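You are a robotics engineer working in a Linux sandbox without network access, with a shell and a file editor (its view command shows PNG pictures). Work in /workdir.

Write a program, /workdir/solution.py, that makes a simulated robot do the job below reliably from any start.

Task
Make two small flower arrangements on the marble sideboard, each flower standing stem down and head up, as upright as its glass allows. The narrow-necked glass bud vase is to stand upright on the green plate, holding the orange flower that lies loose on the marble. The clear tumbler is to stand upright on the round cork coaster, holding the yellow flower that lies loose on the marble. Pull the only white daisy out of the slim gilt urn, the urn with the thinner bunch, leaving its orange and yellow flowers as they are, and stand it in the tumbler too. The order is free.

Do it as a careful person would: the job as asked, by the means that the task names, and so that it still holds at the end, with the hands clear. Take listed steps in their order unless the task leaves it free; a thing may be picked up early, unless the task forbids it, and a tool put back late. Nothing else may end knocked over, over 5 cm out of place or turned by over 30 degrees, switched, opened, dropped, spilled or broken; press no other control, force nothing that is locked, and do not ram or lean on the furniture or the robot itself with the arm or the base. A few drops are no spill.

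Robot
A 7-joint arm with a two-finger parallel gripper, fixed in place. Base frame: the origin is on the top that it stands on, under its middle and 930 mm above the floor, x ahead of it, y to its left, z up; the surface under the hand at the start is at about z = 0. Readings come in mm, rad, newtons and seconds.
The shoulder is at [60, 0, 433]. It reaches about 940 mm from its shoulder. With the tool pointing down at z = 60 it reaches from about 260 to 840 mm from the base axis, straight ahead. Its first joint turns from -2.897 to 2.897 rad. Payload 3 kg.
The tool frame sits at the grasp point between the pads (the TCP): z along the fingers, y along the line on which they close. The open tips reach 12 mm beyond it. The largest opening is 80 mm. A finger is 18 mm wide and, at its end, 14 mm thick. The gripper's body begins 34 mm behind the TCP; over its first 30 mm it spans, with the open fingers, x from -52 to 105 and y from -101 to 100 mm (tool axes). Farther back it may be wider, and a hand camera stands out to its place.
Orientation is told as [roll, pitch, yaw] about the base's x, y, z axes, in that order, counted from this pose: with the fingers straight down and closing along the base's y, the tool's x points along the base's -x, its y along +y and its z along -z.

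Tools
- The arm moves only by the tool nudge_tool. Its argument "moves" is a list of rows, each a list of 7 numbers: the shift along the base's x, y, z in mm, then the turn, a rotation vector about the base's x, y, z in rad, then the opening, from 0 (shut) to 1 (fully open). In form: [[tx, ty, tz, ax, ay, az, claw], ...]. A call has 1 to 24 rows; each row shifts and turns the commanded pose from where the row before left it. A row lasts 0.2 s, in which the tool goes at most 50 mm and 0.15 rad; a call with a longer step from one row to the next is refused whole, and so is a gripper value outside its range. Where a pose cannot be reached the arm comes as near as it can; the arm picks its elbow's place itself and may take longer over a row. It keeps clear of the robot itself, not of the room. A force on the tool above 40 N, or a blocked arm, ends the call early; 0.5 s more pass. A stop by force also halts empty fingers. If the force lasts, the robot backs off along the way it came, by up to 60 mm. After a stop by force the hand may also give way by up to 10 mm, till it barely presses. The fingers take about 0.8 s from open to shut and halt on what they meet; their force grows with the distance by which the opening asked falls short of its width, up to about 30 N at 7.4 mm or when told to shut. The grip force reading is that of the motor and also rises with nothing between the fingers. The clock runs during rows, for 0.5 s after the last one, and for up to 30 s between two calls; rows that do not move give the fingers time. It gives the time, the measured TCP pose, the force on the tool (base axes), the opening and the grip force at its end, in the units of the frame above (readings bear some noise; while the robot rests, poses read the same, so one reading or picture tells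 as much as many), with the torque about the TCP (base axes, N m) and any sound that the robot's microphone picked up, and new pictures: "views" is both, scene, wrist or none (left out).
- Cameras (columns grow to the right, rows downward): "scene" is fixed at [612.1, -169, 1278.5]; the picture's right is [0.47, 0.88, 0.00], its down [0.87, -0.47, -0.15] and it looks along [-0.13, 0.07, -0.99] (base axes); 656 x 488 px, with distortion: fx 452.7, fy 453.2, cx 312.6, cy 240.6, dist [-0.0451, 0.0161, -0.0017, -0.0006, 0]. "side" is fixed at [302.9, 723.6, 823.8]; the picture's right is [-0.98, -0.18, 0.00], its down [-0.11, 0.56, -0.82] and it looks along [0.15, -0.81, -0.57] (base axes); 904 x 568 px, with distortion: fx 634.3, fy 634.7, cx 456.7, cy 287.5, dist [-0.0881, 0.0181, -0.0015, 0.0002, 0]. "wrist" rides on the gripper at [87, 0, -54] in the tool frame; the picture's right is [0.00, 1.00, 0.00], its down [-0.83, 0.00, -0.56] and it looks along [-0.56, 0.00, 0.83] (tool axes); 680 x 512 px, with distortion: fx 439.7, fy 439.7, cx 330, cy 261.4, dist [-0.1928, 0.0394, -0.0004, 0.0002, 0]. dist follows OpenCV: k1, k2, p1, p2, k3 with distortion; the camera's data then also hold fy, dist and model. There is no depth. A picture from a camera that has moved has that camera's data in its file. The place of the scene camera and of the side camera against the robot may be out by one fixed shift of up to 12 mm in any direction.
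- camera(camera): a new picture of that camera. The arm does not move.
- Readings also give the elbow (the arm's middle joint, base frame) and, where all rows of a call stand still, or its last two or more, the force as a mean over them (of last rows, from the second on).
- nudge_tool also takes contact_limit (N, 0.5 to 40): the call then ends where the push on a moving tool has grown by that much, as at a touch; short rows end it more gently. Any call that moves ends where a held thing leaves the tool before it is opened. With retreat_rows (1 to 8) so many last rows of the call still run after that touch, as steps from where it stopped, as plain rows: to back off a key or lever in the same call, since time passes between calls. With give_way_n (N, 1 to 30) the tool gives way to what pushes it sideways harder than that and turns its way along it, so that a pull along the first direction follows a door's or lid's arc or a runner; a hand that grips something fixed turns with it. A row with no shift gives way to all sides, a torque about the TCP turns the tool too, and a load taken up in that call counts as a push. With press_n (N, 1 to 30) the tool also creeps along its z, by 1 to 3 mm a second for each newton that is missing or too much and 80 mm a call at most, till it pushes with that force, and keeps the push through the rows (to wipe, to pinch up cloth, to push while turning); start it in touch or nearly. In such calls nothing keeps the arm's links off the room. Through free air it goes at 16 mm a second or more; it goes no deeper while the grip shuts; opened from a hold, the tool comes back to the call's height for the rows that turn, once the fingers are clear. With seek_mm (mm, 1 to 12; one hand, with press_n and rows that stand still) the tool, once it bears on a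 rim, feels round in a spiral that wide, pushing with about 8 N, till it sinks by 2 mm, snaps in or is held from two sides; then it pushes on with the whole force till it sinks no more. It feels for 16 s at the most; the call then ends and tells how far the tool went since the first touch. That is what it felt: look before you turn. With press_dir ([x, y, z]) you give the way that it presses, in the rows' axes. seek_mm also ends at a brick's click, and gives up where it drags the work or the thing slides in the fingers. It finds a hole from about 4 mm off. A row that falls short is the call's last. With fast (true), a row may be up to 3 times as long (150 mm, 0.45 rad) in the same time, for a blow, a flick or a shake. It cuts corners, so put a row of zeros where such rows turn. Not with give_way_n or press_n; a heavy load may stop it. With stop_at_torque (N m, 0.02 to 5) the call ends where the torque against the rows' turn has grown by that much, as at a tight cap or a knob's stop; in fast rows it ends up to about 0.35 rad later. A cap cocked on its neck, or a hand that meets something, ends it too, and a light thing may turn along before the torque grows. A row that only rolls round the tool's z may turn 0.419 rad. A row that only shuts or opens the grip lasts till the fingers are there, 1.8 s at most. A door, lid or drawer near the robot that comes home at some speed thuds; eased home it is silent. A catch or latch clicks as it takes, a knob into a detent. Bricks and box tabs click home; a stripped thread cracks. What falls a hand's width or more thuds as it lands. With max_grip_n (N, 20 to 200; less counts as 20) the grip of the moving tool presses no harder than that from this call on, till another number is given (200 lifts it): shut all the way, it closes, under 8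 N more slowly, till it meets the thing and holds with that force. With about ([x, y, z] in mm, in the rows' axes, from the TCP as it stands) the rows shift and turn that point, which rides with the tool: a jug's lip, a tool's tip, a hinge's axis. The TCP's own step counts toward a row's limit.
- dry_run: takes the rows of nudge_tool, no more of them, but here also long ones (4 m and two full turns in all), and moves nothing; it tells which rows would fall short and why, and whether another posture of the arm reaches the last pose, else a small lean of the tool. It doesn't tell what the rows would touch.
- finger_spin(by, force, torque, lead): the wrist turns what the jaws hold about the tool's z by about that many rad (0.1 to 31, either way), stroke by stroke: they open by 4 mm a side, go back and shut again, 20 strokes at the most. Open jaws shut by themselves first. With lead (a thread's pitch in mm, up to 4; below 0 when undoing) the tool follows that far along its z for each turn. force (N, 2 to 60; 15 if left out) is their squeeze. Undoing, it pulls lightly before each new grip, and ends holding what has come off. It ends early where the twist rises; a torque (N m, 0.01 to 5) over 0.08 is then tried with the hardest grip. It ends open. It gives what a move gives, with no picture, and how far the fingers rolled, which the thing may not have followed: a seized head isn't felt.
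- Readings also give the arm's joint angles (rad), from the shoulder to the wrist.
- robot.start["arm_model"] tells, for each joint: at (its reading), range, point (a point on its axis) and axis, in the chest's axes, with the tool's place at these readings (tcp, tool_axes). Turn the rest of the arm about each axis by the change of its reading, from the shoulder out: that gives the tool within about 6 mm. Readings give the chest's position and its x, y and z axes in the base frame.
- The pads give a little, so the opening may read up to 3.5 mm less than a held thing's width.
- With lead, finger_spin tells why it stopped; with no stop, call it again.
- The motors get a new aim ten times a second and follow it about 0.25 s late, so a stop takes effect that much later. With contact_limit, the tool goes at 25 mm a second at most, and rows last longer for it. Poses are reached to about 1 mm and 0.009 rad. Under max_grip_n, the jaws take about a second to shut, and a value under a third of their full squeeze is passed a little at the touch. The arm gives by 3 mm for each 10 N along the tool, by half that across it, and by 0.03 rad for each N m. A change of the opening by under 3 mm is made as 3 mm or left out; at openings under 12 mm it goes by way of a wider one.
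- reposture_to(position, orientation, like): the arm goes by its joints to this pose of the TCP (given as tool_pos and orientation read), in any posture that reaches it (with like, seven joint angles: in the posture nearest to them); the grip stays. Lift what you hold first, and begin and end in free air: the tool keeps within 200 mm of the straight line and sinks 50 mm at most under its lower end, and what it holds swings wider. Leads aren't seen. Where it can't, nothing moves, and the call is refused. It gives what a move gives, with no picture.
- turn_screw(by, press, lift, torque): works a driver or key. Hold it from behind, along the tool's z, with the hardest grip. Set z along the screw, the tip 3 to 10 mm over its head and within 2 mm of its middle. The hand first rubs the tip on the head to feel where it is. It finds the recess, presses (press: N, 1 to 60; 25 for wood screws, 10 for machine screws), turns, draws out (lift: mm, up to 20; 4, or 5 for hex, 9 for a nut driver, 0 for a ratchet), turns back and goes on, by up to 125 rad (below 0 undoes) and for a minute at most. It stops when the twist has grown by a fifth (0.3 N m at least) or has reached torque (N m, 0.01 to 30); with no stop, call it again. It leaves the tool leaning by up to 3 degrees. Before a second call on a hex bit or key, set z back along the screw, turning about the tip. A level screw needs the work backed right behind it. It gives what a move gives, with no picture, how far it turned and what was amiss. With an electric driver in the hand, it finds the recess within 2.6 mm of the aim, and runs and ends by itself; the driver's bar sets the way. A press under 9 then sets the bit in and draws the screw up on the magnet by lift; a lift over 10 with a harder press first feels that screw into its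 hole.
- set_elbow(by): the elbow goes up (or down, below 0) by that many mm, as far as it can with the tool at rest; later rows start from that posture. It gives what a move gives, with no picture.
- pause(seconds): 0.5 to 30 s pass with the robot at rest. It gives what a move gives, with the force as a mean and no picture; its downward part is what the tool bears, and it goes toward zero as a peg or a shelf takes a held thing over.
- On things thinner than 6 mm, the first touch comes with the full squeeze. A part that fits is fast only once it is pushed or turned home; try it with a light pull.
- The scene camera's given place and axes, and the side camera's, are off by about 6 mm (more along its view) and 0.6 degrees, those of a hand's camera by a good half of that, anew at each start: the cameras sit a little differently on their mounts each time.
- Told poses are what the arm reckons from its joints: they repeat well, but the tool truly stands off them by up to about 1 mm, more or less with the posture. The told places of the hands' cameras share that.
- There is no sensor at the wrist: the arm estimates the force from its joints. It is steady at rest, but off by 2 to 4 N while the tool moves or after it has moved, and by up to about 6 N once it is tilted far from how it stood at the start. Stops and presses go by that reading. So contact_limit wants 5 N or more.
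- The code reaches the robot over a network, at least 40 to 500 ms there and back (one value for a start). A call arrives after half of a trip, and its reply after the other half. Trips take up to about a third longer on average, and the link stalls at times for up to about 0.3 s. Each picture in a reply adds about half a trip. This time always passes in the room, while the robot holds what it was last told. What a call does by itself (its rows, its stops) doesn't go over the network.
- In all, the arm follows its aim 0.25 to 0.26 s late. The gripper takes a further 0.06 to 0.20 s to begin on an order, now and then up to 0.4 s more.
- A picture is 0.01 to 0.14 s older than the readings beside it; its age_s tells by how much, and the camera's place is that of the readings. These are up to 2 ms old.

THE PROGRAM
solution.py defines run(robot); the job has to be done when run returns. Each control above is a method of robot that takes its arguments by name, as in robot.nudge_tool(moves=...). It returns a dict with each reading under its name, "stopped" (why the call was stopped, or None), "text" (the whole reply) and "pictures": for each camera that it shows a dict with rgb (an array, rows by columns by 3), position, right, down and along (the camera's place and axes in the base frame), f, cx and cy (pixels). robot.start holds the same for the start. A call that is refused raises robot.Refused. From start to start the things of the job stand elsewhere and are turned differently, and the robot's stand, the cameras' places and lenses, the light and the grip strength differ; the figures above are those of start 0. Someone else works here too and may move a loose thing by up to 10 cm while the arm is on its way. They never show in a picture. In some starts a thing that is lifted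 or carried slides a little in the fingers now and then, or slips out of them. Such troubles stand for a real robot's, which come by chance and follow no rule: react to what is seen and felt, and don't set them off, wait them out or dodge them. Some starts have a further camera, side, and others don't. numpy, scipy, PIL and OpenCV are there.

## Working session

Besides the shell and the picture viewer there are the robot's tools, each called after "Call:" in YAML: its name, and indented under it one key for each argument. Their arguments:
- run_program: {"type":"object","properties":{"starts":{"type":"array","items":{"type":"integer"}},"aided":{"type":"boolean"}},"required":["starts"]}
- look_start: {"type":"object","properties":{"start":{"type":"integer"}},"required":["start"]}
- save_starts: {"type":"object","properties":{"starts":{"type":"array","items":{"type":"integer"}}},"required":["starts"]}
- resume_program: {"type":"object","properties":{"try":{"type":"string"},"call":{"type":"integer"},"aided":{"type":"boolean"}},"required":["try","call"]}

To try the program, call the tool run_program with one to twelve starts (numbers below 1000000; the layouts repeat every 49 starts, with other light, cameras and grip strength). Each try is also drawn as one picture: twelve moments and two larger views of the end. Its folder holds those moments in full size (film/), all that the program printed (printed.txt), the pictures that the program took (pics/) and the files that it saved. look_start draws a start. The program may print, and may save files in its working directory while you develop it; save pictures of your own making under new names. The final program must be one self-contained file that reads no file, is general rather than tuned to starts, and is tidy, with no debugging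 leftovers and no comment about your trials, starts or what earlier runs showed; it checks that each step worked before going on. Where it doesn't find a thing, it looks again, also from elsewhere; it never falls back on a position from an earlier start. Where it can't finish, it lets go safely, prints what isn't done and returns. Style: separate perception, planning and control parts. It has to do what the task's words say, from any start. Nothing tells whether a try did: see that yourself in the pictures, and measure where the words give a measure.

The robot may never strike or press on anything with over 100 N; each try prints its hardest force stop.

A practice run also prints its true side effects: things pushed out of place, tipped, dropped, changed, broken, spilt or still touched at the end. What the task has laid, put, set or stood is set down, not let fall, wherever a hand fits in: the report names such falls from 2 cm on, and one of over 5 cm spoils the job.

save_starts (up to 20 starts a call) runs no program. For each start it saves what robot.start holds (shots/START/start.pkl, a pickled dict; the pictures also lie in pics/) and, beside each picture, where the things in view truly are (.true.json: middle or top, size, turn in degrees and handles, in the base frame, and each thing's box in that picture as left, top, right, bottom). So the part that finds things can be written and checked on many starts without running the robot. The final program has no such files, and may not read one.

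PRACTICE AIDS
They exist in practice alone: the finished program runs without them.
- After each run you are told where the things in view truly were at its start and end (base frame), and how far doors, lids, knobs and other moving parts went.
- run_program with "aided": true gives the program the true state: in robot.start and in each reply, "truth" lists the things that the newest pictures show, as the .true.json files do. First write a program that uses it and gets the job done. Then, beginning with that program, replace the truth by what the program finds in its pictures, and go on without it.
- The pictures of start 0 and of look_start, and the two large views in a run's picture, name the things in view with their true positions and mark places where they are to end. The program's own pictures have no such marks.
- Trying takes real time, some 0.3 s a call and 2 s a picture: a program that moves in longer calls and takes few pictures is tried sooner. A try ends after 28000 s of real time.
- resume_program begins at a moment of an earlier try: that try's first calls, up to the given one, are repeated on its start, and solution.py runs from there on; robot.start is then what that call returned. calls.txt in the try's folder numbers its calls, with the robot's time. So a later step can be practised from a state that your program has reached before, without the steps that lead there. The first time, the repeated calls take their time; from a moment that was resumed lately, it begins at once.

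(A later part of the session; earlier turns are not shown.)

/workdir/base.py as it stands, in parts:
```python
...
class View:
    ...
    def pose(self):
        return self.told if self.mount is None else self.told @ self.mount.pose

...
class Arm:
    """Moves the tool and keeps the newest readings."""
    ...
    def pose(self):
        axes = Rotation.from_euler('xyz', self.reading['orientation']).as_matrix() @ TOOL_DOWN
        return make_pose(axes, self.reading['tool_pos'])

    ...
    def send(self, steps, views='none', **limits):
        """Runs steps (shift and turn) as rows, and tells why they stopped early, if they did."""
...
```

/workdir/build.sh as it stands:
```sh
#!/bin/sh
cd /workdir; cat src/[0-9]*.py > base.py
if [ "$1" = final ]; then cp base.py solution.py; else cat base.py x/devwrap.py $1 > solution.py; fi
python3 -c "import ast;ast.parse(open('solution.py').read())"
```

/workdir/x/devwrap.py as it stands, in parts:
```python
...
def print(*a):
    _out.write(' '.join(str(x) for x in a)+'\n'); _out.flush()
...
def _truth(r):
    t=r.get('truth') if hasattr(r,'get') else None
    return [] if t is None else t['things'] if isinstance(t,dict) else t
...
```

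```bash
cd /workdir && cat > x/nothing.py <<'E'


def run(robot):
    import builtins
    arm=Arm(robot); arm.asked_opening=80.0
    builtins.print(arm.pose[:3,3],arm.pose[:3,2],arm.joints*57.3,arm.reading['stopped'],arm.reading['ft_force'])
    arm.send(np.zeros((1,6)),views='both')
    builtins.print([(t['name'][:7],t.get('centre'),t.get('tilt')) for t in _truth(arm.reading) if 'spare' in t['name']])
E
./build.sh x/nothing.py
```

```text
(no output)
```

Call:
resume_program:
  try: "054_start132"
  call: 146
  aided: true

```text
start 132: the program ran to its end; ended at 265 s after 1 calls; force stops 0; side effects: none; picture: runs/056_start132/film.png
truly, at the start (base frame, mm): spare silk marigold middle [380.0, -16.0, 13.0], turned 180.0 degrees; bud vase top [397.0, -235.0, 12.0], turned -133.0 degrees; bud vase middle [397.0, -235.0, 75.0], turned -133.0 degrees; side plate top [602.0, 36.0, 6.0], turned -19.0 degrees; tumbler middle [841.0, -115.0, 46.0], turned -54.0 degrees; coaster top [581.0, -180.0, 6.0], turned -152.0 degrees; silk daisy middle [138.0, -235.0, 319.0], turned -180.0 degrees; tumbler top [841.0, -115.0, 12.0], turned -54.0 degrees; spare silk marigold middle [260.0, -16.0, 13.0], turned 180.0 degrees; silk marigold middle [223.0, -192.0, 289.0], turned -180.0 degrees; silk marigold middle [243.0, -226.0, 288.0], turned 180.0 degrees; silk marigold middle [250.0, -216.0, 251.0], turned 180.0 degrees; silk marigold middle [253.0, -292.0, 282.0], turned -180.0 degrees; silk marigold middle [150.0, -178.0, 278.0], turned 180.0 degrees
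truly, at the end (base frame, mm): spare silk marigold middle [380.0, -16.0, 13.0], turned 180.0 degrees; bud vase middle [601.0, 35.0, 81.0], turned 177.0 degrees; tumbler middle [581.0, -180.0, 52.0], turned -76.0 degrees; coaster top [581.0, -180.0, 6.0], turned -152.0 degrees; silk daisy middle [541.0, -246.0, 104.0], turned -72.0 degrees; tumbler top [581.0, -180.0, 18.0], turned -76.0 degrees; spare silk marigold middle [598.0, -211.0, 132.0], turned 17.0 degrees; silk marigold middle [250.0, -216.0, 251.0], turned 180.0 degrees; silk marigold middle [243.0, -226.0, 288.0], turned 180.0 degrees; silk marigold middle [223.0, -192.0, 289.0], turned -180.0 degrees; silk marigold middle [253.0, -261.0, 251.0], turned -180.0 degrees; side plate middle [602.0, 36.0, 10.0], turned -19.0 degrees; silk marigold middle [176.0, -179.0, 251.0], turned -180.0 degrees; silk marigold middle [253.0, -292.0, 282.0], turned -180.0 degrees; coaster middle [581.0, -180.0, 3.0], turned -152.0 degrees; silk marigold middle [150.0, -178.0, 278.0], turned 180.0 degrees
truly, parts that move: silver drawer slides from 0 (shut) to 400 (open) mm: 0 at the start, 0 to 0 on the way, 0 at the end
[491.  -26.2 316.9] [ 0.5 -0.9  0.1] [ -43.1   35.5   66.8  152.2 -112.7  125.8  -21.9] None [-1.5, -4.3, -2.5]
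[('spare s', [380.0, -16.0, 13.0], 85), ('spare s', [598.0, -211.0, 132.0], 3)]
```

Call:
resume_program:
  try: "054_start132"
  call: 147
  aided: true

```text
start 132: the program ran to its end; ended at 267 s after 1 calls; force stops 0; side effects: none; picture: runs/057_start132/film.png
truly, at the start (base frame, mm): spare silk marigold middle [380.0, -16.0, 13.0], turned 180.0 degrees; bud vase top [397.0, -235.0, 12.0], turned -133.0 degrees; bud vase middle [397.0, -235.0, 75.0], turned -133.0 degrees; side plate top [602.0, 36.0, 6.0], turned -19.0 degrees; tumbler middle [841.0, -115.0, 46.0], turned -54.0 degrees; coaster top [581.0, -180.0, 6.0], turned -152.0 degrees; silk daisy middle [138.0, -235.0, 319.0], turned -180.0 degrees; tumbler top [841.0, -115.0, 12.0], turned -54.0 degrees; spare silk marigold middle [260.0, -16.0, 13.0], turned 180.0 degrees; silk marigold middle [223.0, -192.0, 289.0], turned -180.0 degrees; silk marigold middle [243.0, -226.0, 288.0], turned 180.0 degrees; silk marigold middle [250.0, -216.0, 251.0], turned 180.0 degrees; silk marigold middle [253.0, -292.0, 282.0], turned -180.0 degrees; silk marigold middle [150.0, -178.0, 278.0], turned 180.0 degrees
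truly, at the end (base frame, mm): spare silk marigold middle [380.0, -16.0, 13.0], turned 180.0 degrees; bud vase middle [601.0, 35.0, 81.0], turned 177.0 degrees; tumbler middle [581.0, -180.0, 52.0], turned -76.0 degrees; coaster top [581.0, -180.0, 6.0], turned -152.0 degrees; silk daisy middle [541.0, -246.0, 104.0], turned -72.0 degrees; tumbler top [581.0, -180.0, 18.0], turned -76.0 degrees; spare silk marigold middle [598.0, -211.0, 132.0], turned 17.0 degrees; silk marigold middle [908.0, -109.0, 275.0], turned -180.0 degrees; silk marigold middle [938.0, -108.0, 307.0], turned -180.0 degrees; silk marigold middle [944.0, -70.0, 282.0], turned 180.0 degrees; silk marigold middle [919.0, -88.0, 251.0], turned -180.0 degrees; silk marigold middle [922.0, -187.0, 292.0], turned 180.0 degrees; silk daisy middle [912.0, -144.0, 253.0], turned -180.0 degrees; silk marigold middle [985.0, -67.0, 311.0], turned 180.0 degrees; silk daisy middle [957.0, -47.0, 251.0], turned 180.0 degrees; silk marigold middle [976.0, -115.0, 317.0], turned -180.0 degrees
truly, parts that move: silver drawer slides from 0 (shut) to 400 (open) mm: 0 at the start, 0 to 0 on the way, 0 at the end
[639.7  34.  481.3] [ 0.5 -0.8  0.3] [ -36.7   28.4   66.8  127.6 -121.1  119.2  -20.9] None [-2.6, -4.3, -1.3]
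[('spare s', [380.0, -16.0, 13.0], 85), ('spare s', [598.0, -211.0, 132.0], 3)]
```

```bash
cd /workdir && cat src/34_search.py src/32_room.py
```

```text
# =============================================================================
# Planning: choosing a posture and a way to it
# =============================================================================

@dataclass
class Leg:
    """A straight move of the tool to a pose."""
    pose: np.ndarray
    room: Room
    hand: Hand


@dataclass
class Manoeuvre:
    """Straight moves that begin at the first leg's pose; cost tells how unwelcome it is."""
    legs: list
    cost: float = 0.0
    note: object = None
    joints: np.ndarray = None       # the posture to begin in, once chosen
    last_joints: np.ndarray = None

    @property
    def poses(self):
        return [leg.pose for leg in self.legs]


LEAST_ARM_GAP, LEAST_HAND_GAP, LEAST_JOINT_MARGIN, LEAST_BEND = 12.0, 3.0, 0.08, 0.6
GOOD_ENOUGH = 0.2
JOINT_WEIGHT = np.array([1.0, 1.0, 0.8, 0.8, 0.5, 0.5, 0.3])


def tightness(gap, wanted, least):
    """A cost that grows as a gap falls below the wanted one, and is infinite below the least."""
    return np.where(gap < least, np.inf, (np.maximum(wanted - gap, 0) / (wanted - least)) ** 2)


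def hand_cost(gap):
    return 4 * tightness(gap, 30.0, LEAST_HAND_GAP)


def stretch_cost(bend):
    return 3 * tightness(bend, 1.1, LEAST_BEND)


def posture_cost(track, room, hand):
    """The worst costs along a track (steps, n, 7): of the arm, the hand, the joints' ends and the stretch."""
    arm_gap, hand_gap = (gap.reshape(track.shape[:2]).min(0) for gap in clearance(track.reshape(-1, 7), room, hand))
    return np.array([4 * tightness(arm_gap, 55.0, LEAST_ARM_GAP), hand_cost(hand_gap),
                     3 * tightness(joint_margin(track).min(0), 0.4, LEAST_JOINT_MARGIN),
                     stretch_cost(track[..., 3].min(0))])


def rehearse(legs, joints, budget):
    """The cost of the legs from each of some postures, and the postures at their end.

    A posture is given up as soon as it costs more than its budget.
    """
    worst = posture_cost(joints[None], legs[0].room, legs[0].hand)
    last = joints.copy()
    for before, leg in zip(legs, legs[1:]):
        alive = np.flatnonzero(worst.sum(0) < budget)
        if not len(alive):
            break
        track, miss = follow(last[alive], poses_between(before.pose, leg.pose, 25.0, 0.15))
        worst[:, alive] = np.maximum(worst[:, alive], posture_cost(track, leg.room, leg.hand))
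        worst[0, alive[miss > 1.5]] = np.inf
        last[alive] = track[-1]
    return np.where(worst.sum(0) < budget, worst.sum(0), np.inf), last


def least_cost(manoeuvre):
    """A lower bound on a manoeuvre's cost, from the poses of the hand alone."""
    cost = manoeuvre.cost + float(stretch_cost(min(greatest_bend(pose) for pose in manoeuvre.poses)))
    if not np.isfinite(cost):
        return cost
    gap = min(hand_clearance(to_base(leg.pose, leg.hand.balls[:, :3]), leg.room, leg.hand) for leg in manoeuvre.legs)
    return cost + float(hand_cost(gap))


def ranked(manoeuvres, now, count=1, stay=False):
    """The cheapest manoeuvres that the arm can do, each with its posture; with stay, from the posture now.

    The search ends when no manoeuvre that is left can be markedly cheaper.
    """
    queue = [(m.cost, False, k) for k, m in enumerate(manoeuvres)]
    heapq.heapify(queue)
    best = []
    while queue:
        bound, bounded, k = heapq.heappop(queue)
        limit = best[count - 1].cost if len(best) >= count else np.inf
        if not bound < limit - GOOD_ENOUGH:
            break
        option = manoeuvres[k]
        if not bounded:
            heapq.heappush(queue, (least_cost(option), True, k))
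            continue
        joints = now[None] if stay else postures(option.legs[0].pose)
        if not len(joints):
            continue
        cost = option.cost + 0.25 * np.linalg.norm((joints - now) * JOINT_WEIGHT, axis=1)
        cost += 0 if stay else 0.1 * joints[:, 2] ** 2
        effort, last = rehearse(option.legs, joints, limit - cost)
        pick = int(np.argmin(cost + effort))
        if np.isfinite(effort[pick]):
            best.append(Manoeuvre(option.legs, (cost + effort)[pick], option.note, joints[pick], last[pick]))
            best.sort(key=lambda m: m.cost)
    return best[:count]


def cheapest(manoeuvres, now, stay=False):
    return next(iter(ranked(manoeuvres, now, 1, stay)), None)


def shunning(manoeuvres, failed):
    """Makes those manoeuvres dearer that begin near some poses from which a try has failed."""
    for manoeuvre in manoeuvres:
        for pose in failed:
            change = np.linalg.inv(pose) @ manoeuvre.legs[0].pose
            manoeuvre.cost += 2 * max(1 - norm(rotvec(change[:3, :3])) / 0.7, 0) * (norm(change[:3, 3]) < 45)
    return manoeuvres


def best_with_sequel(options, sequel_of, fair_cost=1.0):
    """Of some ranked manoeuvres, the one that costs least together with what has to follow it, at that cost."""
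    best, least = None, np.inf
    for option in options:
        if option.cost + fair_cost >= least:
            break
        sequel = sequel_of(option)
        if sequel is not None and option.cost + sequel.cost < least:
            least = option.cost + sequel.cost
            best = replace(option, cost=least)
    return best


class Transit:
    """Finds a free way between two postures, as a list of postures joined by straight joint motions.

    The way keeps three gaps: to the room, to the marble's top, and to its front edge from within.
    """

    EASE = np.array([30.0, 150.0, 100.0])   # near its ends a way may be as tight as they are

    def __init__(self, start, goal, room, hand, marble, wanted):
        self.ends, self.room, self.hand, self.marble = np.array([start, goal]), room, hand, marble
        self.wanted, self.end_gaps = np.array(wanted), self.gaps(self.ends)
        self.random = np.random.default_rng(1)

    def gaps(self, joints):
        arm_gap, hand_gap = clearance(joints, self.room, self.hand)
        tool = ball_centres(joints, self.hand)[1]
        height = (tool[..., 2] - self.hand.balls[:, 3]).min(axis=1)
        within = self.marble.front - tool[:, -1] @ self.marble.outward if self.marble else np.full(len(joints), 1e3)
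        return np.column_stack([np.minimum(arm_gap - 10, hand_gap), height, within])

    def free(self, joints):
        away = np.linalg.norm((joints[:, None] - self.ends) * JOINT_WEIGHT, axis=2)[..., None]
        needed = np.minimum(self.wanted, (self.end_gaps - 1.5 + self.EASE * away).min(axis=1))
        return (self.gaps(joints) >= needed).all(axis=1)

    def reach(self, a, b):
        """How far the straight way from a to b is free: the posture there, and whether it is b."""
        count = int(np.linalg.norm((b - a) * JOINT_WEIGHT) / 0.03) + 2
        steps = np.linspace(a, b, count)
        blocked = np.flatnonzero(~self.free(steps))
        return (b, True) if not len(blocked) else (steps[max(blocked[0] - 2, 0)], False)

    def grow(self, tree, target):
        nodes, parents = tree
        near = int(np.argmin((((np.array(nodes) - target) * JOINT_WEIGHT) ** 2).sum(1)))
        node, arrived = self.reach(nodes[near], target)
        if arrived or norm(node - nodes[near]) > 0.04:
            nodes.append(node)
            parents.append(near)
            return node, arrived
        return None, False

    def sample(self, tree):
        if self.random.random() < 0.5:
            around = tree[0][self.random.integers(len(tree[0]))]
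        else:
            around = self.ends[0] + self.random.random() * (self.ends[1] - self.ends[0])
        spread = self.random.choice([0.15, 0.3, 0.6])
        return np.clip(around + self.random.normal(size=7) * spread / JOINT_WEIGHT, JOINT_LOW + 0.15, JOINT_HIGH - 0.15)

    def shorten(self, path):
        for _ in range(60):
            if len(path) == 2:
                break
            i, j = sorted(self.random.choice(len(path) - 1, 2, replace=False))
            a = path[i] + self.random.random() * (path[i + 1] - path[i])
            b = path[j] + self.random.random() * (path[j + 1] - path[j])
            if self.reach(a, b)[1]:
                path = path[:i + 1] + [a, b] + path[j + 1:]
        short, i = [path[0]], 0
        while i < len(path) - 1:
            i = next((j for j in range(len(path) - 1, i + 1, -1) if self.reach(path[i], path[j])[1]), i + 1)
            short.append(path[i])
        return short

    def find(self, tries):
        if self.reach(*self.ends)[1]:
            return list(self.ends)
        trees = [([end], [-1]) for end in self.ends]
        for k in range(tries):
            node, _ = self.grow(trees[k % 2], self.sample(trees[k % 2]))
            if node is not None and self.grow(trees[1 - k % 2], node)[1]:
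                halves = []
                for nodes, parents in trees:
                    half, index = [], len(nodes) - 1
                    while index >= 0:
                        half.append(nodes[index])
                        index = parents[index]
                    halves.append(half)
                return self.shorten(halves[0][::-1] + halves[1][1:])
        return None


def find_way(start, goal, room, hand, marble=None):
    """A way with as wide a berth as can be had; given the marble, it keeps the hand above it if it can."""
    for wanted, tries in (((35, 175, 40), 400), ((20, 100, 20), 600), ((20, 0, -np.inf), 600), ((8, 0, -np.inf), 1500)):
        way = Transit(start, goal, room, hand, marble, wanted).find(tries)
        if way is not None:
            return way
    return None


def short_hops(way):
    """Splits a way into hops in which the tool stays near a straight line."""
    hops = []
    for a, b in zip(way, way[1:]):
        count = int(np.ceil(max(np.abs((b - a) * JOINT_WEIGHT).max() / 0.6, 1e-6)))
        hops += list(np.linspace(a, b, count + 1)[1:])
    return hops


# =============================================================================
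# Planning: clearance
# =============================================================================

# Balls that cover the arm: link, centre in the link's frame, radius.
ARM_BALLS = np.array([
    (0, 0, -65, 0, 66), (1, 0, 0, 65, 66), (1, 0, -60, 30, 66), (1, 0, -130, 0, 64), (1, 0, -190, 0, 62),
    (2, 0, 0, -80, 62), (2, 35, 25, -40, 62), (2, 82, 55, 0, 64),
    (3, 0, 0, 55, 64), (3, -40, 45, 25, 62), (3, -82, 100, 0, 62),
    (4, 0, 0, -235, 62), (4, 0, 30, -190, 56), (4, 0, 65, -145, 44), (4, 0, 85, -100, 38), (4, 0, 88, -55, 40),
    (4, 0, 80, 0, 58), (4, 0, 35, 0, 54),
    (5, 0, 0, 5, 54), (5, 45, 12, 0, 54), (5, 88, 38, 0, 52), (5, 88, -15, 0, 50)], float)
ARM_LINKS = ARM_BALLS[:, 0].astype(int)
TRUNK_BALLS, LIMB_BALLS, WRIST_BALLS = slice(0, 5), slice(0, 16), slice(13, None)

# Balls that cover the gripper's body and its camera, in the tool frame.
PALM_BALLS = np.array(
    [(0, y, -52, 21) for y in np.linspace(-84, 84, 7)] + [(0, y, -84, 28) for y in np.linspace(-78, 78, 5)]
    + [(-36, 0, -60, 27), (92, 0, -65, 22), (56, 0, -82, 13), (0, 0, -135, 48), (0, -62, -128, 32), (0, 75, -112, 22)])
FULL_OPENING = 80.0
PAD_MIDDLE, TIP_REACH = 3.0, 12.0   # how far beyond the TCP the middles and the ends of the pads lie
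NO_LOAD = np.zeros((0, 4))

# The robot's own stand, foot and camera pole.
STAND_MIDDLE, STAND_HALF = np.array([-22.0, 42.0, 0.0]), np.array([175.0, 175.0, 102.0])
POLE_AT, POLE_RADIUS = np.array([-150.0, 170.0]), 30.0
FOOT_BALLS = np.array([(25, 0, 150, 115), (60, 0, 240, 70), (60, 0, 310, 68), (60, 0, 380, 66)], float)
CEILING = 1120.0


class Hand:
    """The gripper at some opening, with what it holds, as balls in the tool frame."""

    def __init__(self, opening=FULL_OPENING, load=NO_LOAD, near_top=False):
        half = opening / 2
        fingers = [(0, side * (half + 7), 3, 11.5) for side in (1, -1)]
        fingers += [(0, side * (half + 15), -18, 15) for side in (1, -1)]
        self.balls = np.vstack([PALM_BALLS, fingers, load])
        self.top_slack = np.zeros(len(self.balls))
        self.top_slack[len(PALM_BALLS):] = 25.0 if near_top else 0.0


class Room:
    """What the arm must keep off: rings about upright axes, rods, the marble and the wall."""

    def __init__(self, rings=(), rods=(), wall=None):
        self.rings = np.array(rings, np.float32).reshape(-1, 7)   # x, y, inner, outer, low, high, rounding
        self.rods = np.array(rods, np.float32).reshape(-1, 7)     # one end, other end, radius
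        self.wall = wall                                          # normal into the room, offset

    def distance(self, points):
        """From points to the nearest thing that stands on the marble or behind it."""
        points = np.asarray(points, np.float32)
        x, y, z = (points[..., k, None] for k in range(3))
        nearest = CEILING - points[..., 2]
        if self.wall is not None:
            nearest = np.minimum(nearest, points @ self.wall[0] - self.wall[1])
        if len(self.rings):
            cx, cy, inner, outer, low, high, rounding = self.rings.T
            out = np.sqrt((x - cx) ** 2 + (y - cy) ** 2)
            side = np.maximum(np.where(inner > 0, inner, -outer) - out, out - outer)
            over = np.maximum(low - z, z - high)
            gap = np.sqrt(np.maximum(side, 0) ** 2 + np.maximum(over, 0) ** 2) + np.minimum(np.maximum(side, over), 0)
            nearest = np.minimum(nearest, (gap - rounding).min(axis=-1))
        if len(self.rods):
            ax, ay, az, bx, by, bz, radius = self.rods.T
            x, y, z, bx, by, bz = x - ax, y - ay, z - az, bx - ax, by - ay, bz - az
            part = np.clip((x * bx + y * by + z * bz) / (bx * bx + by * by + bz * bz + 1e-6), 0, 1)
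            gap = np.sqrt((x - part * bx) ** 2 + (y - part * by) ** 2 + (z - part * bz) ** 2)
            nearest = np.minimum(nearest, (gap - radius).min(axis=-1))
        return nearest


def stand_distance(points):
    beyond = np.abs(points - STAND_MIDDLE) - STAND_HALF
    box = np.linalg.norm(np.maximum(beyond, 0), axis=-1) + np.minimum(beyond.max(-1), 0)
    return np.minimum(box, np.linalg.norm(points[..., :2] - POLE_AT, axis=-1) - POLE_RADIUS)


def ball_gap(centres, radii, other_centres, other_radii):
    """The least gap between two sets of balls, for each of n postures."""
    squared = ((centres ** 2).sum(-1)[:, :, None] + (other_centres ** 2).sum(-1)[:, None, :]
               - 2 * centres @ other_centres.transpose(0, 2, 1))
    return (np.sqrt(np.maximum(squared, 0)) - radii[:, None] - other_radii).min(axis=(1, 2))


def hand_clearance(centres, room, hand):
    free = np.minimum(np.minimum(room.distance(centres), stand_distance(centres)), centres[..., 2] + hand.top_slack)
    return (free - hand.balls[:, 3]).min(axis=-1)


def ball_centres(joints, hand):
    """Where the balls of the arm and those of the hand are, for each posture."""
    axes, origins = link_frames(joints)
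    arm = origins[:, ARM_LINKS] + np.einsum('nkij,kj->nki', axes[:, ARM_LINKS], ARM_BALLS[:, 1:4])
    return arm, origins[:, 6:7] + hand.balls[:, :3] @ axes[:, 6].transpose(0, 2, 1)


def clearance(joints, room, hand):
    """The free space in mm round the arm and round the hand, for each posture."""
    arm, tool = ball_centres(joints, hand)
    radii, foot = ARM_BALLS[:, 4], FOOT_BALLS[None, :, :3]
    arm_free = (np.minimum(np.minimum(room.distance(arm), stand_distance(arm)), arm[..., 2]) - radii).min(axis=1)
    arm_free = np.minimum.reduce([
        arm_free, ball_gap(arm[:, WRIST_BALLS], radii[WRIST_BALLS], arm[:, TRUNK_BALLS], radii[TRUNK_BALLS]),
        ball_gap(arm[:, WRIST_BALLS], radii[WRIST_BALLS], foot, FOOT_BALLS[:, 3])])
    hand_free = np.minimum.reduce([
        hand_clearance(tool, room, hand), ball_gap(tool, hand.balls[:, 3], foot, FOOT_BALLS[:, 3]),
        ball_gap(tool, hand.balls[:, 3], arm[:, LIMB_BALLS], radii[LIMB_BALLS] - 12)])
    return arm_free, hand_free


def robot_outline(joints, opening):
    """Convex bodies that cover what a camera may see of the robot."""
    fingers = [(0, side * (opening / 2 + out), z, radius) for side in (1, -1)
               for out, z, radius in ((6, 5, 12), (7, -5, 13), (14, -16, 15), (22, -27, 16))]
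    hand = Hand(opening)
    hand.balls = np.vstack([PALM_BALLS, fingers])
    arm, tool = ball_centres(joints, hand)
    balls = [*zip(arm[0], ARM_BALLS[:, 4] + 8), *zip(tool[0], hand.balls[:, 3])]
    balls += zip(FOOT_BALLS[:, :3], FOOT_BALLS[:, 3])
    stand = STAND_MIDDLE + (STAND_HALF + 8) * list(product(np.linspace(-1, 1, 5), np.linspace(-1, 1, 5), (0, 1)))
    return [ball_points(centre, radius) for centre, radius in balls] + [stand]


def urn_outlines(layout):
    return [np.vstack([ball_points(centre, rounding)
                       for z in (low, high) for centre in circle_points(place + UP * z, outer, 16)])
            for urn, place in layout.urns.items() for _, outer, low, high, rounding in urn.rings]


def room_of(layout, without=()):
    """The obstacles of a layout, but for the named things."""
    rings, rods = [], []
    for thing, place in [*layout.urns.items(), *layout.places.items()]:
        if thing not in without:
            rings += [(place[0], place[1], inner, outer, low + place[2], high + place[2], rounding)
                      for inner, outer, low, high, rounding in thing.rings]
    for kind, flower in layout.flowers.items():
        if kind not in without:
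            stands = layout.holder_of(flower) in SUPPORT
            low, knee = flower.at([TUMBLER.height * stands, kind.knee])
            leaves, head = flower.at([kind.length - LEAF_DEPTH + 8, kind.length])
            rods += [(*low, *knee, STEM_RADIUS), (*knee, *head, STEM_RADIUS), (*leaves, *head, 14.0),
                     (*head, *head, HEAD_RADIUS + (3 if stands else -5))]
    marble = layout.marble
    sconce = (marble.along * (layout.urns[SLIM_URN] @ marble.along + SCONCE_AT[0])
              + marble.outward * (marble.back + SCONCE_AT[1]))
    return Room(rings + [(*sconce[:2], *SCONCE_RING)], rods, (marble.outward, marble.back + MIRROR_FRAME))


def blind_room(marble):
    """What is kept clear of till the urns are found: all but a narrow space high round the robot."""
    sconce = -420 * marble.along - 375 * marble.outward
    rings = [(0, 0, 260, 1500, 0, 450, 20), (0, 0, 490, 1500, 0, 1500, 20), (*sconce[:2], *SCONCE_RING)]
    return Room(rings, wall=(marble.outward, min(marble.back + MIRROR_FRAME + 20, -400)))


def glass_load(layout, glass, pose):
    """Balls, in the frame of a tool pose, that cover a glass and the heads of the flowers in it."""
    foot = layout.places[glass]
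    if glass is VASE:
        balls = [(foot + UP * z, r) for z, r in ((55, 36), (100, 18))]
        balls += [(p, 14) for p in circle_points(foot + UP * 13, 22, 6)]
    else:
        balls = [(p, 19) for z in (18, 72) for p in circle_points(foot + UP * z, 23, 7)]
    heads = [(layout.flowers[kind].head, HEAD_RADIUS - 8) for kind in layout.kinds_in(glass)]
    return np.array([(*to_local(pose, centre), radius) for centre, radius in heads + balls])


def flower_load(held, beyond=0.0):
    """Balls that cover a flower given in the tool frame, from some distance along its stem on."""
    stem = held.at(np.arange(beyond + 3, held.kind.hold - 10, 14.0))
    return np.vstack([np.column_stack([stem, np.full(len(stem), 3.0)]), [*held.head, HEAD_RADIUS - 8]])
```

Call:
resume_program:
  try: "054_start132"
  call: 148
  aided: true

```text
start 132: the program ran to its end; ended at 269 s after 1 calls; force stops 0; side effects: none; picture: runs/058_start132/film.png
truly, at the start (base frame, mm): spare silk marigold middle [380.0, -16.0, 13.0], turned 180.0 degrees; bud vase top [397.0, -235.0, 12.0], turned -133.0 degrees; bud vase middle [397.0, -235.0, 75.0], turned -133.0 degrees; side plate top [602.0, 36.0, 6.0], turned -19.0 degrees; tumbler middle [841.0, -115.0, 46.0], turned -54.0 degrees; coaster top [581.0, -180.0, 6.0], turned -152.0 degrees; silk daisy middle [138.0, -235.0, 319.0], turned -180.0 degrees; tumbler top [841.0, -115.0, 12.0], turned -54.0 degrees; spare silk marigold middle [260.0, -16.0, 13.0], turned 180.0 degrees; silk marigold middle [223.0, -192.0, 289.0], turned -180.0 degrees; silk marigold middle [243.0, -226.0, 288.0], turned 180.0 degrees; silk marigold middle [250.0, -216.0, 251.0], turned 180.0 degrees; silk marigold middle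 [253.0, -292.0, 282.0], turned -180.0 degrees; silk marigold middle [150.0, -178.0, 278.0], turned 180.0 degrees
truly, at the end (base frame, mm): spare silk marigold middle [380.0, -16.0, 13.0], turned 180.0 degrees; bud vase middle [601.0, 35.0, 81.0], turned 177.0 degrees; tumbler middle [581.0, -180.0, 52.0], turned -76.0 degrees; coaster top [581.0, -180.0, 6.0], turned -152.0 degrees; silk daisy middle [541.0, -246.0, 104.0], turned -72.0 degrees; tumbler top [581.0, -180.0, 18.0], turned -76.0 degrees; spare silk marigold middle [598.0, -211.0, 132.0], turned 17.0 degrees; silk marigold middle [908.0, -109.0, 275.0], turned -180.0 degrees; silk daisy middle [912.0, -144.0, 253.0], turned -180.0 degrees; silk marigold middle [919.0, -88.0, 251.0], turned -180.0 degrees; silk marigold middle [922.0, -187.0, 292.0], turned 180.0 degrees; silk marigold middle [938.0, -108.0, 307.0], turned -180.0 degrees; silk marigold middle [944.0, -70.0, 282.0], turned 180.0 degrees; silk marigold middle [915.0, -216.0, 254.0], turned 180.0 degrees; silk daisy middle [957.0, -47.0, 251.0], turned 180.0 degrees; silk marigold middle [956.0, -193.0, 315.0], turned 180.0 degrees
truly, parts that move: silver drawer slides from 0 (shut) to 400 (open) mm: 0 at the start, 0 to 0 on the way, 0 at the end
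[614.3 -42.1 400.6] [-0.  -0.9 -0.3] [-35.8  27.   58.3 114.  -79.6 105.7  27.8] None [-0.7, -2.8, -0.6]
[('spare s', [380.0, -16.0, 13.0], 85), ('spare s', [598.0, -211.0, 132.0], 3)]
```

Call:
resume_program:
  try: "054_start132"
  call: 150
  aided: true

```text
start 132: the program ran to its end; ended at 272 s after 1 calls; force stops 0; side effects: none; picture: runs/059_start132/film.png
truly, at the start (base frame, mm): spare silk marigold middle [380.0, -16.0, 13.0], turned 180.0 degrees; bud vase top [397.0, -235.0, 12.0], turned -133.0 degrees; bud vase middle [397.0, -235.0, 75.0], turned -133.0 degrees; side plate top [602.0, 36.0, 6.0], turned -19.0 degrees; tumbler middle [841.0, -115.0, 46.0], turned -54.0 degrees; coaster top [581.0, -180.0, 6.0], turned -152.0 degrees; silk daisy middle [138.0, -235.0, 319.0], turned -180.0 degrees; tumbler top [841.0, -115.0, 12.0], turned -54.0 degrees; spare silk marigold middle [260.0, -16.0, 13.0], turned 180.0 degrees; silk marigold middle [223.0, -192.0, 289.0], turned -180.0 degrees; silk marigold middle [243.0, -226.0, 288.0], turned 180.0 degrees; silk marigold middle [250.0, -216.0, 251.0], turned 180.0 degrees; silk marigold middle [253.0, -292.0, 282.0], turned -180.0 degrees; silk marigold middle [150.0, -178.0, 278.0], turned 180.0 degrees
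truly, at the end (base frame, mm): spare silk marigold middle [380.0, -16.0, 13.0], turned 180.0 degrees; bud vase middle [601.0, 35.0, 81.0], turned 177.0 degrees; tumbler middle [581.0, -180.0, 52.0], turned -76.0 degrees; coaster top [581.0, -180.0, 6.0], turned -152.0 degrees; silk daisy middle [541.0, -246.0, 104.0], turned -72.0 degrees; tumbler top [581.0, -180.0, 18.0], turned -76.0 degrees; spare silk marigold middle [598.0, -211.0, 132.0], turned 17.0 degrees; silk marigold middle [908.0, -109.0, 275.0], turned -180.0 degrees; silk marigold middle [919.0, -88.0, 251.0], turned -180.0 degrees; silk daisy middle [912.0, -144.0, 253.0], turned -180.0 degrees; silk marigold middle [944.0, -70.0, 282.0], turned 180.0 degrees; silk marigold middle [938.0, -108.0, 307.0], turned -180.0 degrees; silk marigold middle [922.0, -187.0, 292.0], turned 180.0 degrees; silk daisy middle [957.0, -47.0, 251.0], turned 180.0 degrees; silk marigold middle [915.0, -216.0, 254.0], turned 180.0 degrees; silk marigold middle [985.0, -67.0, 311.0], turned 180.0 degrees
[615.9   4.9 386.3] [-0.3 -0.4 -0.8] [-37.2  26.9  53.7  99.4 -38.1  94.3  78.8] None [-0.3, -0.9, -1.3]
[('spare s', [380.0, -16.0, 13.0], 85), ('spare s', [598.0, -211.0, 132.0], 3)]
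```

```bash
cd /workdir && for d in runs/0[2-5]*_start*; do if [ -f $d/dev.txt ]; then n=$(grep -c '^insert_flower yellow' $d/dev.txt); m=$(grep -c 'not seen in the tumbler: yellow' $d/dev.txt); echo "${d:5:3} $n $m"; fi; done | awk '{r[$1]++; n[$1]+=$2; m[$1]+=$3} END{for(k in r) print k, "runs",r[k],"inserts",n[k],"lost",m[k]}' | sort | awk '$3>=4'; grep -l 'not seen in the tumbler: yellow' runs/*/dev.txt; cat src/24_flowers.py
```

```text
023 runs 4 inserts 0 lost 0
024 runs 6 inserts 8 lost 0
025 runs 6 inserts 0 lost 3
027 runs 6 inserts 8 lost 1
031 runs 8 inserts 8 lost 0
034 runs 8 inserts 7 lost 0
035 runs 12 inserts 12 lost 0
036 runs 12 inserts 14 lost 0
037 runs 12 inserts 11 lost 0
039 runs 6 inserts 0 lost 0
040 runs 12 inserts 12 lost 0
041 runs 12 inserts 13 lost 0
042 runs 6 inserts 7 lost 0
047 runs 8 inserts 0 lost 0
053 runs 12 inserts 12 lost 0
054 runs 12 inserts 12 lost 1
runs/025_start1/dev.txt
runs/025_start3/dev.txt
runs/025_start7/dev.txt
runs/027_start3/dev.txt
runs/054_start132/dev.txt
# =============================================================================
# Perception: flowers
# =============================================================================

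def in_ring(offsets, inner, outer):
    """Level offsets, made longer or shorter till they end within a ring."""
    offsets = offsets * [1, 1, 0]
    return unit(offsets) * np.clip(np.linalg.norm(offsets, axis=1, keepdims=True), inner, outer)


class FlowerSearch:
    """Finds a flower in some pictures by shaking many guesses and keeping those that match best.

    The flower stands in a holder (a glass or the slim urn) or, with none, lies on the marble.
    """

    def __init__(self, views, layout, kind, holder, about, known=()):
        self.views, self.layout, self.kind, self.holder = views, layout, kind, holder
        self.random = np.random.default_rng(2)
        self.scales = [float(view.mm_per_pixel(about)) for view in views]
        self.stems = [view.stems(scale) for view, scale in zip(views, self.scales)]
        blank = 2.6 * STEM_RADIUS if holder else 14.0     # the width in which known stems are left out
        for view, scale, stems in zip(views, self.scales, self.stems):
            for other in known:
                line = view.project(other.at(np.linspace(0, other.kind.length, 20))).astype(np.int32)
                cv2.polylines(stems, [line], False, 0.0, int(blank / scale) + 2)

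    def at(self, frames, distance):
        return frames[:, :3] @ [*self.kind.points(distance), 1]

    def at_rim(self, tips, axes):
        """Where stems pass the level of their glass's rim, from the middle of the rim."""
        tips = tips - self.layout.places[self.holder] - UP * self.holder.height
        return tips - axes * tips[:, 2:] / np.maximum(axes[:, 2:], 0.3)

    def settle(self, tips, axes, bends):
        """Frames (n, 4, 4) as near to the given tips, stems and bends as the flower can rest."""
        layout, kind = self.layout, self.kind
        if self.holder is None:
            bow, _, span = kind.points(kind.length)
            axes = unit(axes * [1, 1, 0])
            bends = unit(bends - axes * (axes * bends).sum(axis=1, keepdims=True))
            low, high = layout.surface(tips) + STEM_RADIUS, layout.surface(tips + axes * span) + RESTING_HEAD
            rise = np.maximum(high - low - bow * bends[:, 2], 0)[:, None] / span
            tips, axes = np.column_stack([tips[:, :2], low]), axes * np.sqrt(1 - rise ** 2) + UP * rise
        else:
            floor, radius = layout.floor_of(self.holder)
            if self.holder is SLIM_URN:
                tips, axes = floor + in_ring(tips - floor, 0, radius), unit(UP + HOLDER_PLAY * unit(bends * [1, 1, 0]))
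            else:       # the tip of a stem that lies low may have ridden up the wall
                tops = floor + in_ring(self.at_rim(tips, axes), 0, self.holder.radius - 2) + UP * self.holder.depth
                ridden = np.clip(tips[:, 2:] - floor[2], 0, 25) * (axes[:, 2:] < 0.8)
                tips = floor + in_ring(tips - floor, np.minimum(ridden, 1) * (radius - 3), radius + 1) + UP * ridden
                axes = unit(tops - tips)
        frames = np.tile(np.eye(4), (len(tips), 1, 1))
        across = unit(np.cross(axes, bends))
        frames[:, :3] = np.stack([np.cross(across, axes), across, axes, tips], axis=-1)
        return frames

    def standing_guesses(self, count=12000):
        """Random ways to stand in the holder."""
        (floor, radius), random = self.layout.floor_of(self.holder), self.random
        tips, tops, bends = (unit(random.normal(size=(count, 3)) * [1, 1, 0]) for _ in range(3))
        tips = floor + tips * radius * random.random((count, 1)) ** 0.4
        if self.holder is SLIM_URN:
            return self.settle(tips, tops, bends)
        tops = floor + tops * (self.holder.radius - 4.5) + UP * self.holder.depth
        tips += UP * random.normal(size=(count, 1)).clip(0) * 10
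        return self.settle(tips, unit(tops - tips), bends)

    def lying_guesses(self, count=60000):
        """Random ways to lie along lines through pairs of stem pixels on the marble."""
        spots = [np.zeros((0, 3))]
        for view, stems in zip(self.views, self.stems):
            rays = view.rays(np.argwhere(stems * view.open > 0.6)[::2, ::-1])
            rays = rays[rays[:, 2] < -0.2]
            spots.append(view.eye + rays * (10 - view.eye[2]) / rays[:, 2:])
        spots = np.vstack(spots)
        spots = spots[self.layout.marble.holds(spots, 20) & (np.linalg.norm(spots, axis=1) < WORK_LENGTH)]
        first, second = spots[self.random.integers(len(spots), size=(2, count))] if len(spots) else np.zeros((2, 1, 3))
        spare = self.kind.length - LEAF_DEPTH - np.linalg.norm(second - first, axis=1)
        keep = np.flatnonzero((spare > 0) & (spare < 130))[:12000]
        axes = unit(second - first)[keep]
        tips = first[keep] - axes * (spare[keep] * self.random.random(len(keep)))[:, None]
        return self.settle(tips, axes, self.random.normal(size=axes.shape))

    def shaken(self, frames, spread, copies):
        frames = np.repeat(frames, copies, axis=0)
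        shake = self.random.normal(size=(4, len(frames), 3)) * spread * self.random.random((len(frames), 1))
        axes, pivot = frames[:, :3, 2], self.kind.points(self.kind.length)
        bends = frames[:, :3, 0] + shake[2] / 8
        rolled = self.settle(frames[:, :3, 3], axes, bends)
        tips = frames[:, :3, 3] + (frames[:, :3, :3] - rolled[:, :3, :3]) @ pivot * (self.holder is SLIM_URN)
        tips += shake[0] + axes * shake[3][:, :1] * 2 * (self.holder is None)
        return self.settle(tips, unit(axes * 170 + shake[1] - shake[0]), bends)

    def on_disc(self, view, scale, frames, sigma):
        discs = view.discs[np.abs(np.log(view.discs[:, 2] * scale / DISC_RADIUS)) < 0.7, :2]
        tops = view.project(self.at(frames, DAISY.length + DISC_RISE))
        away = np.linalg.norm(tops[:, None] - discs, axis=-1).min(axis=1, keepdims=True, initial=1e3) * scale
        return 1 / (1 + (away / (1.5 * sigma)) ** 2)

    def matches(self, frames, blur):
        """How well the stems, heads and tips of frames match the pictures, blurred by so many mm."""
        kind, total, weight = self.kind, 0, 1e-3
        first = 100.0 if self.holder is SLIM_URN else 4.0
        parts = [kind.points(np.linspace(first, kind.length - LEAF_DEPTH - 6, 18)),
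                 kind.ring(kind.length, 22.0, 6), kind.ring(kind.length - 18, 7.0, 3),
                 kind.points(np.array([1.0, -1.0]) * max(blur, 2.0))]
        points = np.einsum('nij,mj->nmi', frames[:, :3, :3], np.vstack(parts)) + frames[:, None, :3, 3]
        cuts = np.cumsum([len(part) for part in parts[:-1]])
        for view, scale, stems in zip(self.views, self.scales, self.stems):
            sigma = max(blur, 2.0, 0.9 * scale)
            pixels = view.project(points)
            stem, head, leaves, tip = np.split(pixels, cuts, axis=1)
            soft = blurred(stems, sigma / scale)
            ridges = soft - blurred(stems, (2.5 * sigma + 3) / scale)
            on_stem = np.tanh(view.read(ridges, stem) * (0.35 + 0.75 * sigma)) / 0.76
            petals = blurred(view.petal, max(blur, 4.0) / scale)
            on_head = view.read(petals, head)
            on_leaves = view.read(blurred(np.maximum(view.petal, ramp(view.light, 0.45, 0.25)), 4.0 / scale), leaves)
            on_tip = view.read(soft, tip) * [1, -1] * max(1.0, 0.45 * sigma) * 2
            seen = np.split(view.read(view.open, pixels), cuts, axis=1)
            seen[3] = seen[3].min(axis=1, keepdims=True)
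            if kind is DAISY:       # known by its disc or, from behind, by leaves without coloured petals
                on_disc = self.on_disc(view, scale, frames, sigma)
                coloured = np.maximum(on_head.mean(axis=1), view.read(petals, leaves).mean(axis=1))
                behind = (on_leaves.mean(axis=1) * ramp(coloured, 0.3, 0.1))[:, None]
                on_head = np.maximum(on_disc, 0.65 * behind * (self.holder is not SLIM_URN))
                seen[1] = np.maximum(seen[2].min(axis=1, keepdims=True), on_disc)
            found = (on_stem, on_head, on_leaves, on_tip)
            total = total + view.trust * np.array([(on * part).mean(axis=1) for on, part in zip(found, seen)])
            weight = weight + view.trust * np.array([0.2 + 0.8 * part.mean(axis=1) for part in seen])
        return total / weight

    def scores(self, frames, blur):
        weights = {None: [1.0, 0.3, 0.15, 0.25], SLIM_URN: [1.0, 2.0, 0.0, 0.0]}.get(self.holder, [1.0, 0.5, 0.1, 0.1])
        scores = weights @ self.matches(frames, blur)
        if self.holder is SLIM_URN:     # its stems bend away from its axis
            out = unit((self.at(frames, self.kind.length) - self.layout.urns[SLIM_URN]) * [1, 1, 0])
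            scores -= 3 * (1 - (out * frames[:, :3, 0]).sum(axis=1))
        elif self.holder:               # a stem mostly rests on the rim and on the floor
            out = np.linalg.norm(self.at_rim(frames[:, :3, 3], frames[:, :3, 2]), axis=1)
            ridden = frames[:, 2, 3] - self.layout.floor_of(self.holder)[0][2]
            scores -= 0.05 * ramp(self.holder.radius - out, 5.5, 10.0) + 0.004 * ridden
        else:                           # the marble's edges look like stems
            for distance, margin in ((self.kind.knee, 30), (self.kind.length, 0)):
                scores -= ~self.layout.marble.holds(self.at(frames, distance), margin)
        return scores

    def best(self, frames):
        """The best flower that comes of some first guesses, and how well its stem and its head match."""
        if not len(frames):
            return None, 0.0, 0.0
        for blur in (7.0, 5.0, 3.5, 2.5, 1.6, 1.0, 0.5):
            kept = frames[np.argsort(-self.scores(frames, blur))[:int(20 + 15 * blur)]]
            frames = np.concatenate([kept, self.shaken(kept, blur, 1500 // len(kept))])
        frame = frames[np.argmax(self.scores(frames, 0.5))]
        stem, head = self.matches(frame[None], 0.5)[:2, 0]
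        return Flower(self.kind, frame), float(stem), float(head)


def petal_hue(views, flower):
    """The hue of a marigold's petals in the picture that shows most of them."""
    hue, most = 0.0, 0.0
    for view in views:
        spot = np.zeros(view.open.shape, np.uint8)
        cv2.fillConvexPoly(spot, view.hull(ball_points(flower.head, HEAD_RADIUS)), 1)
        petals = spot * view.open * view.petal > 0.9
        area = petals.sum() * view.mm_per_pixel(flower.head) ** 2 * view.trust
        if area > most:
            hue, most = float(np.median(view.hsv[0][petals])), area
    return hue
```

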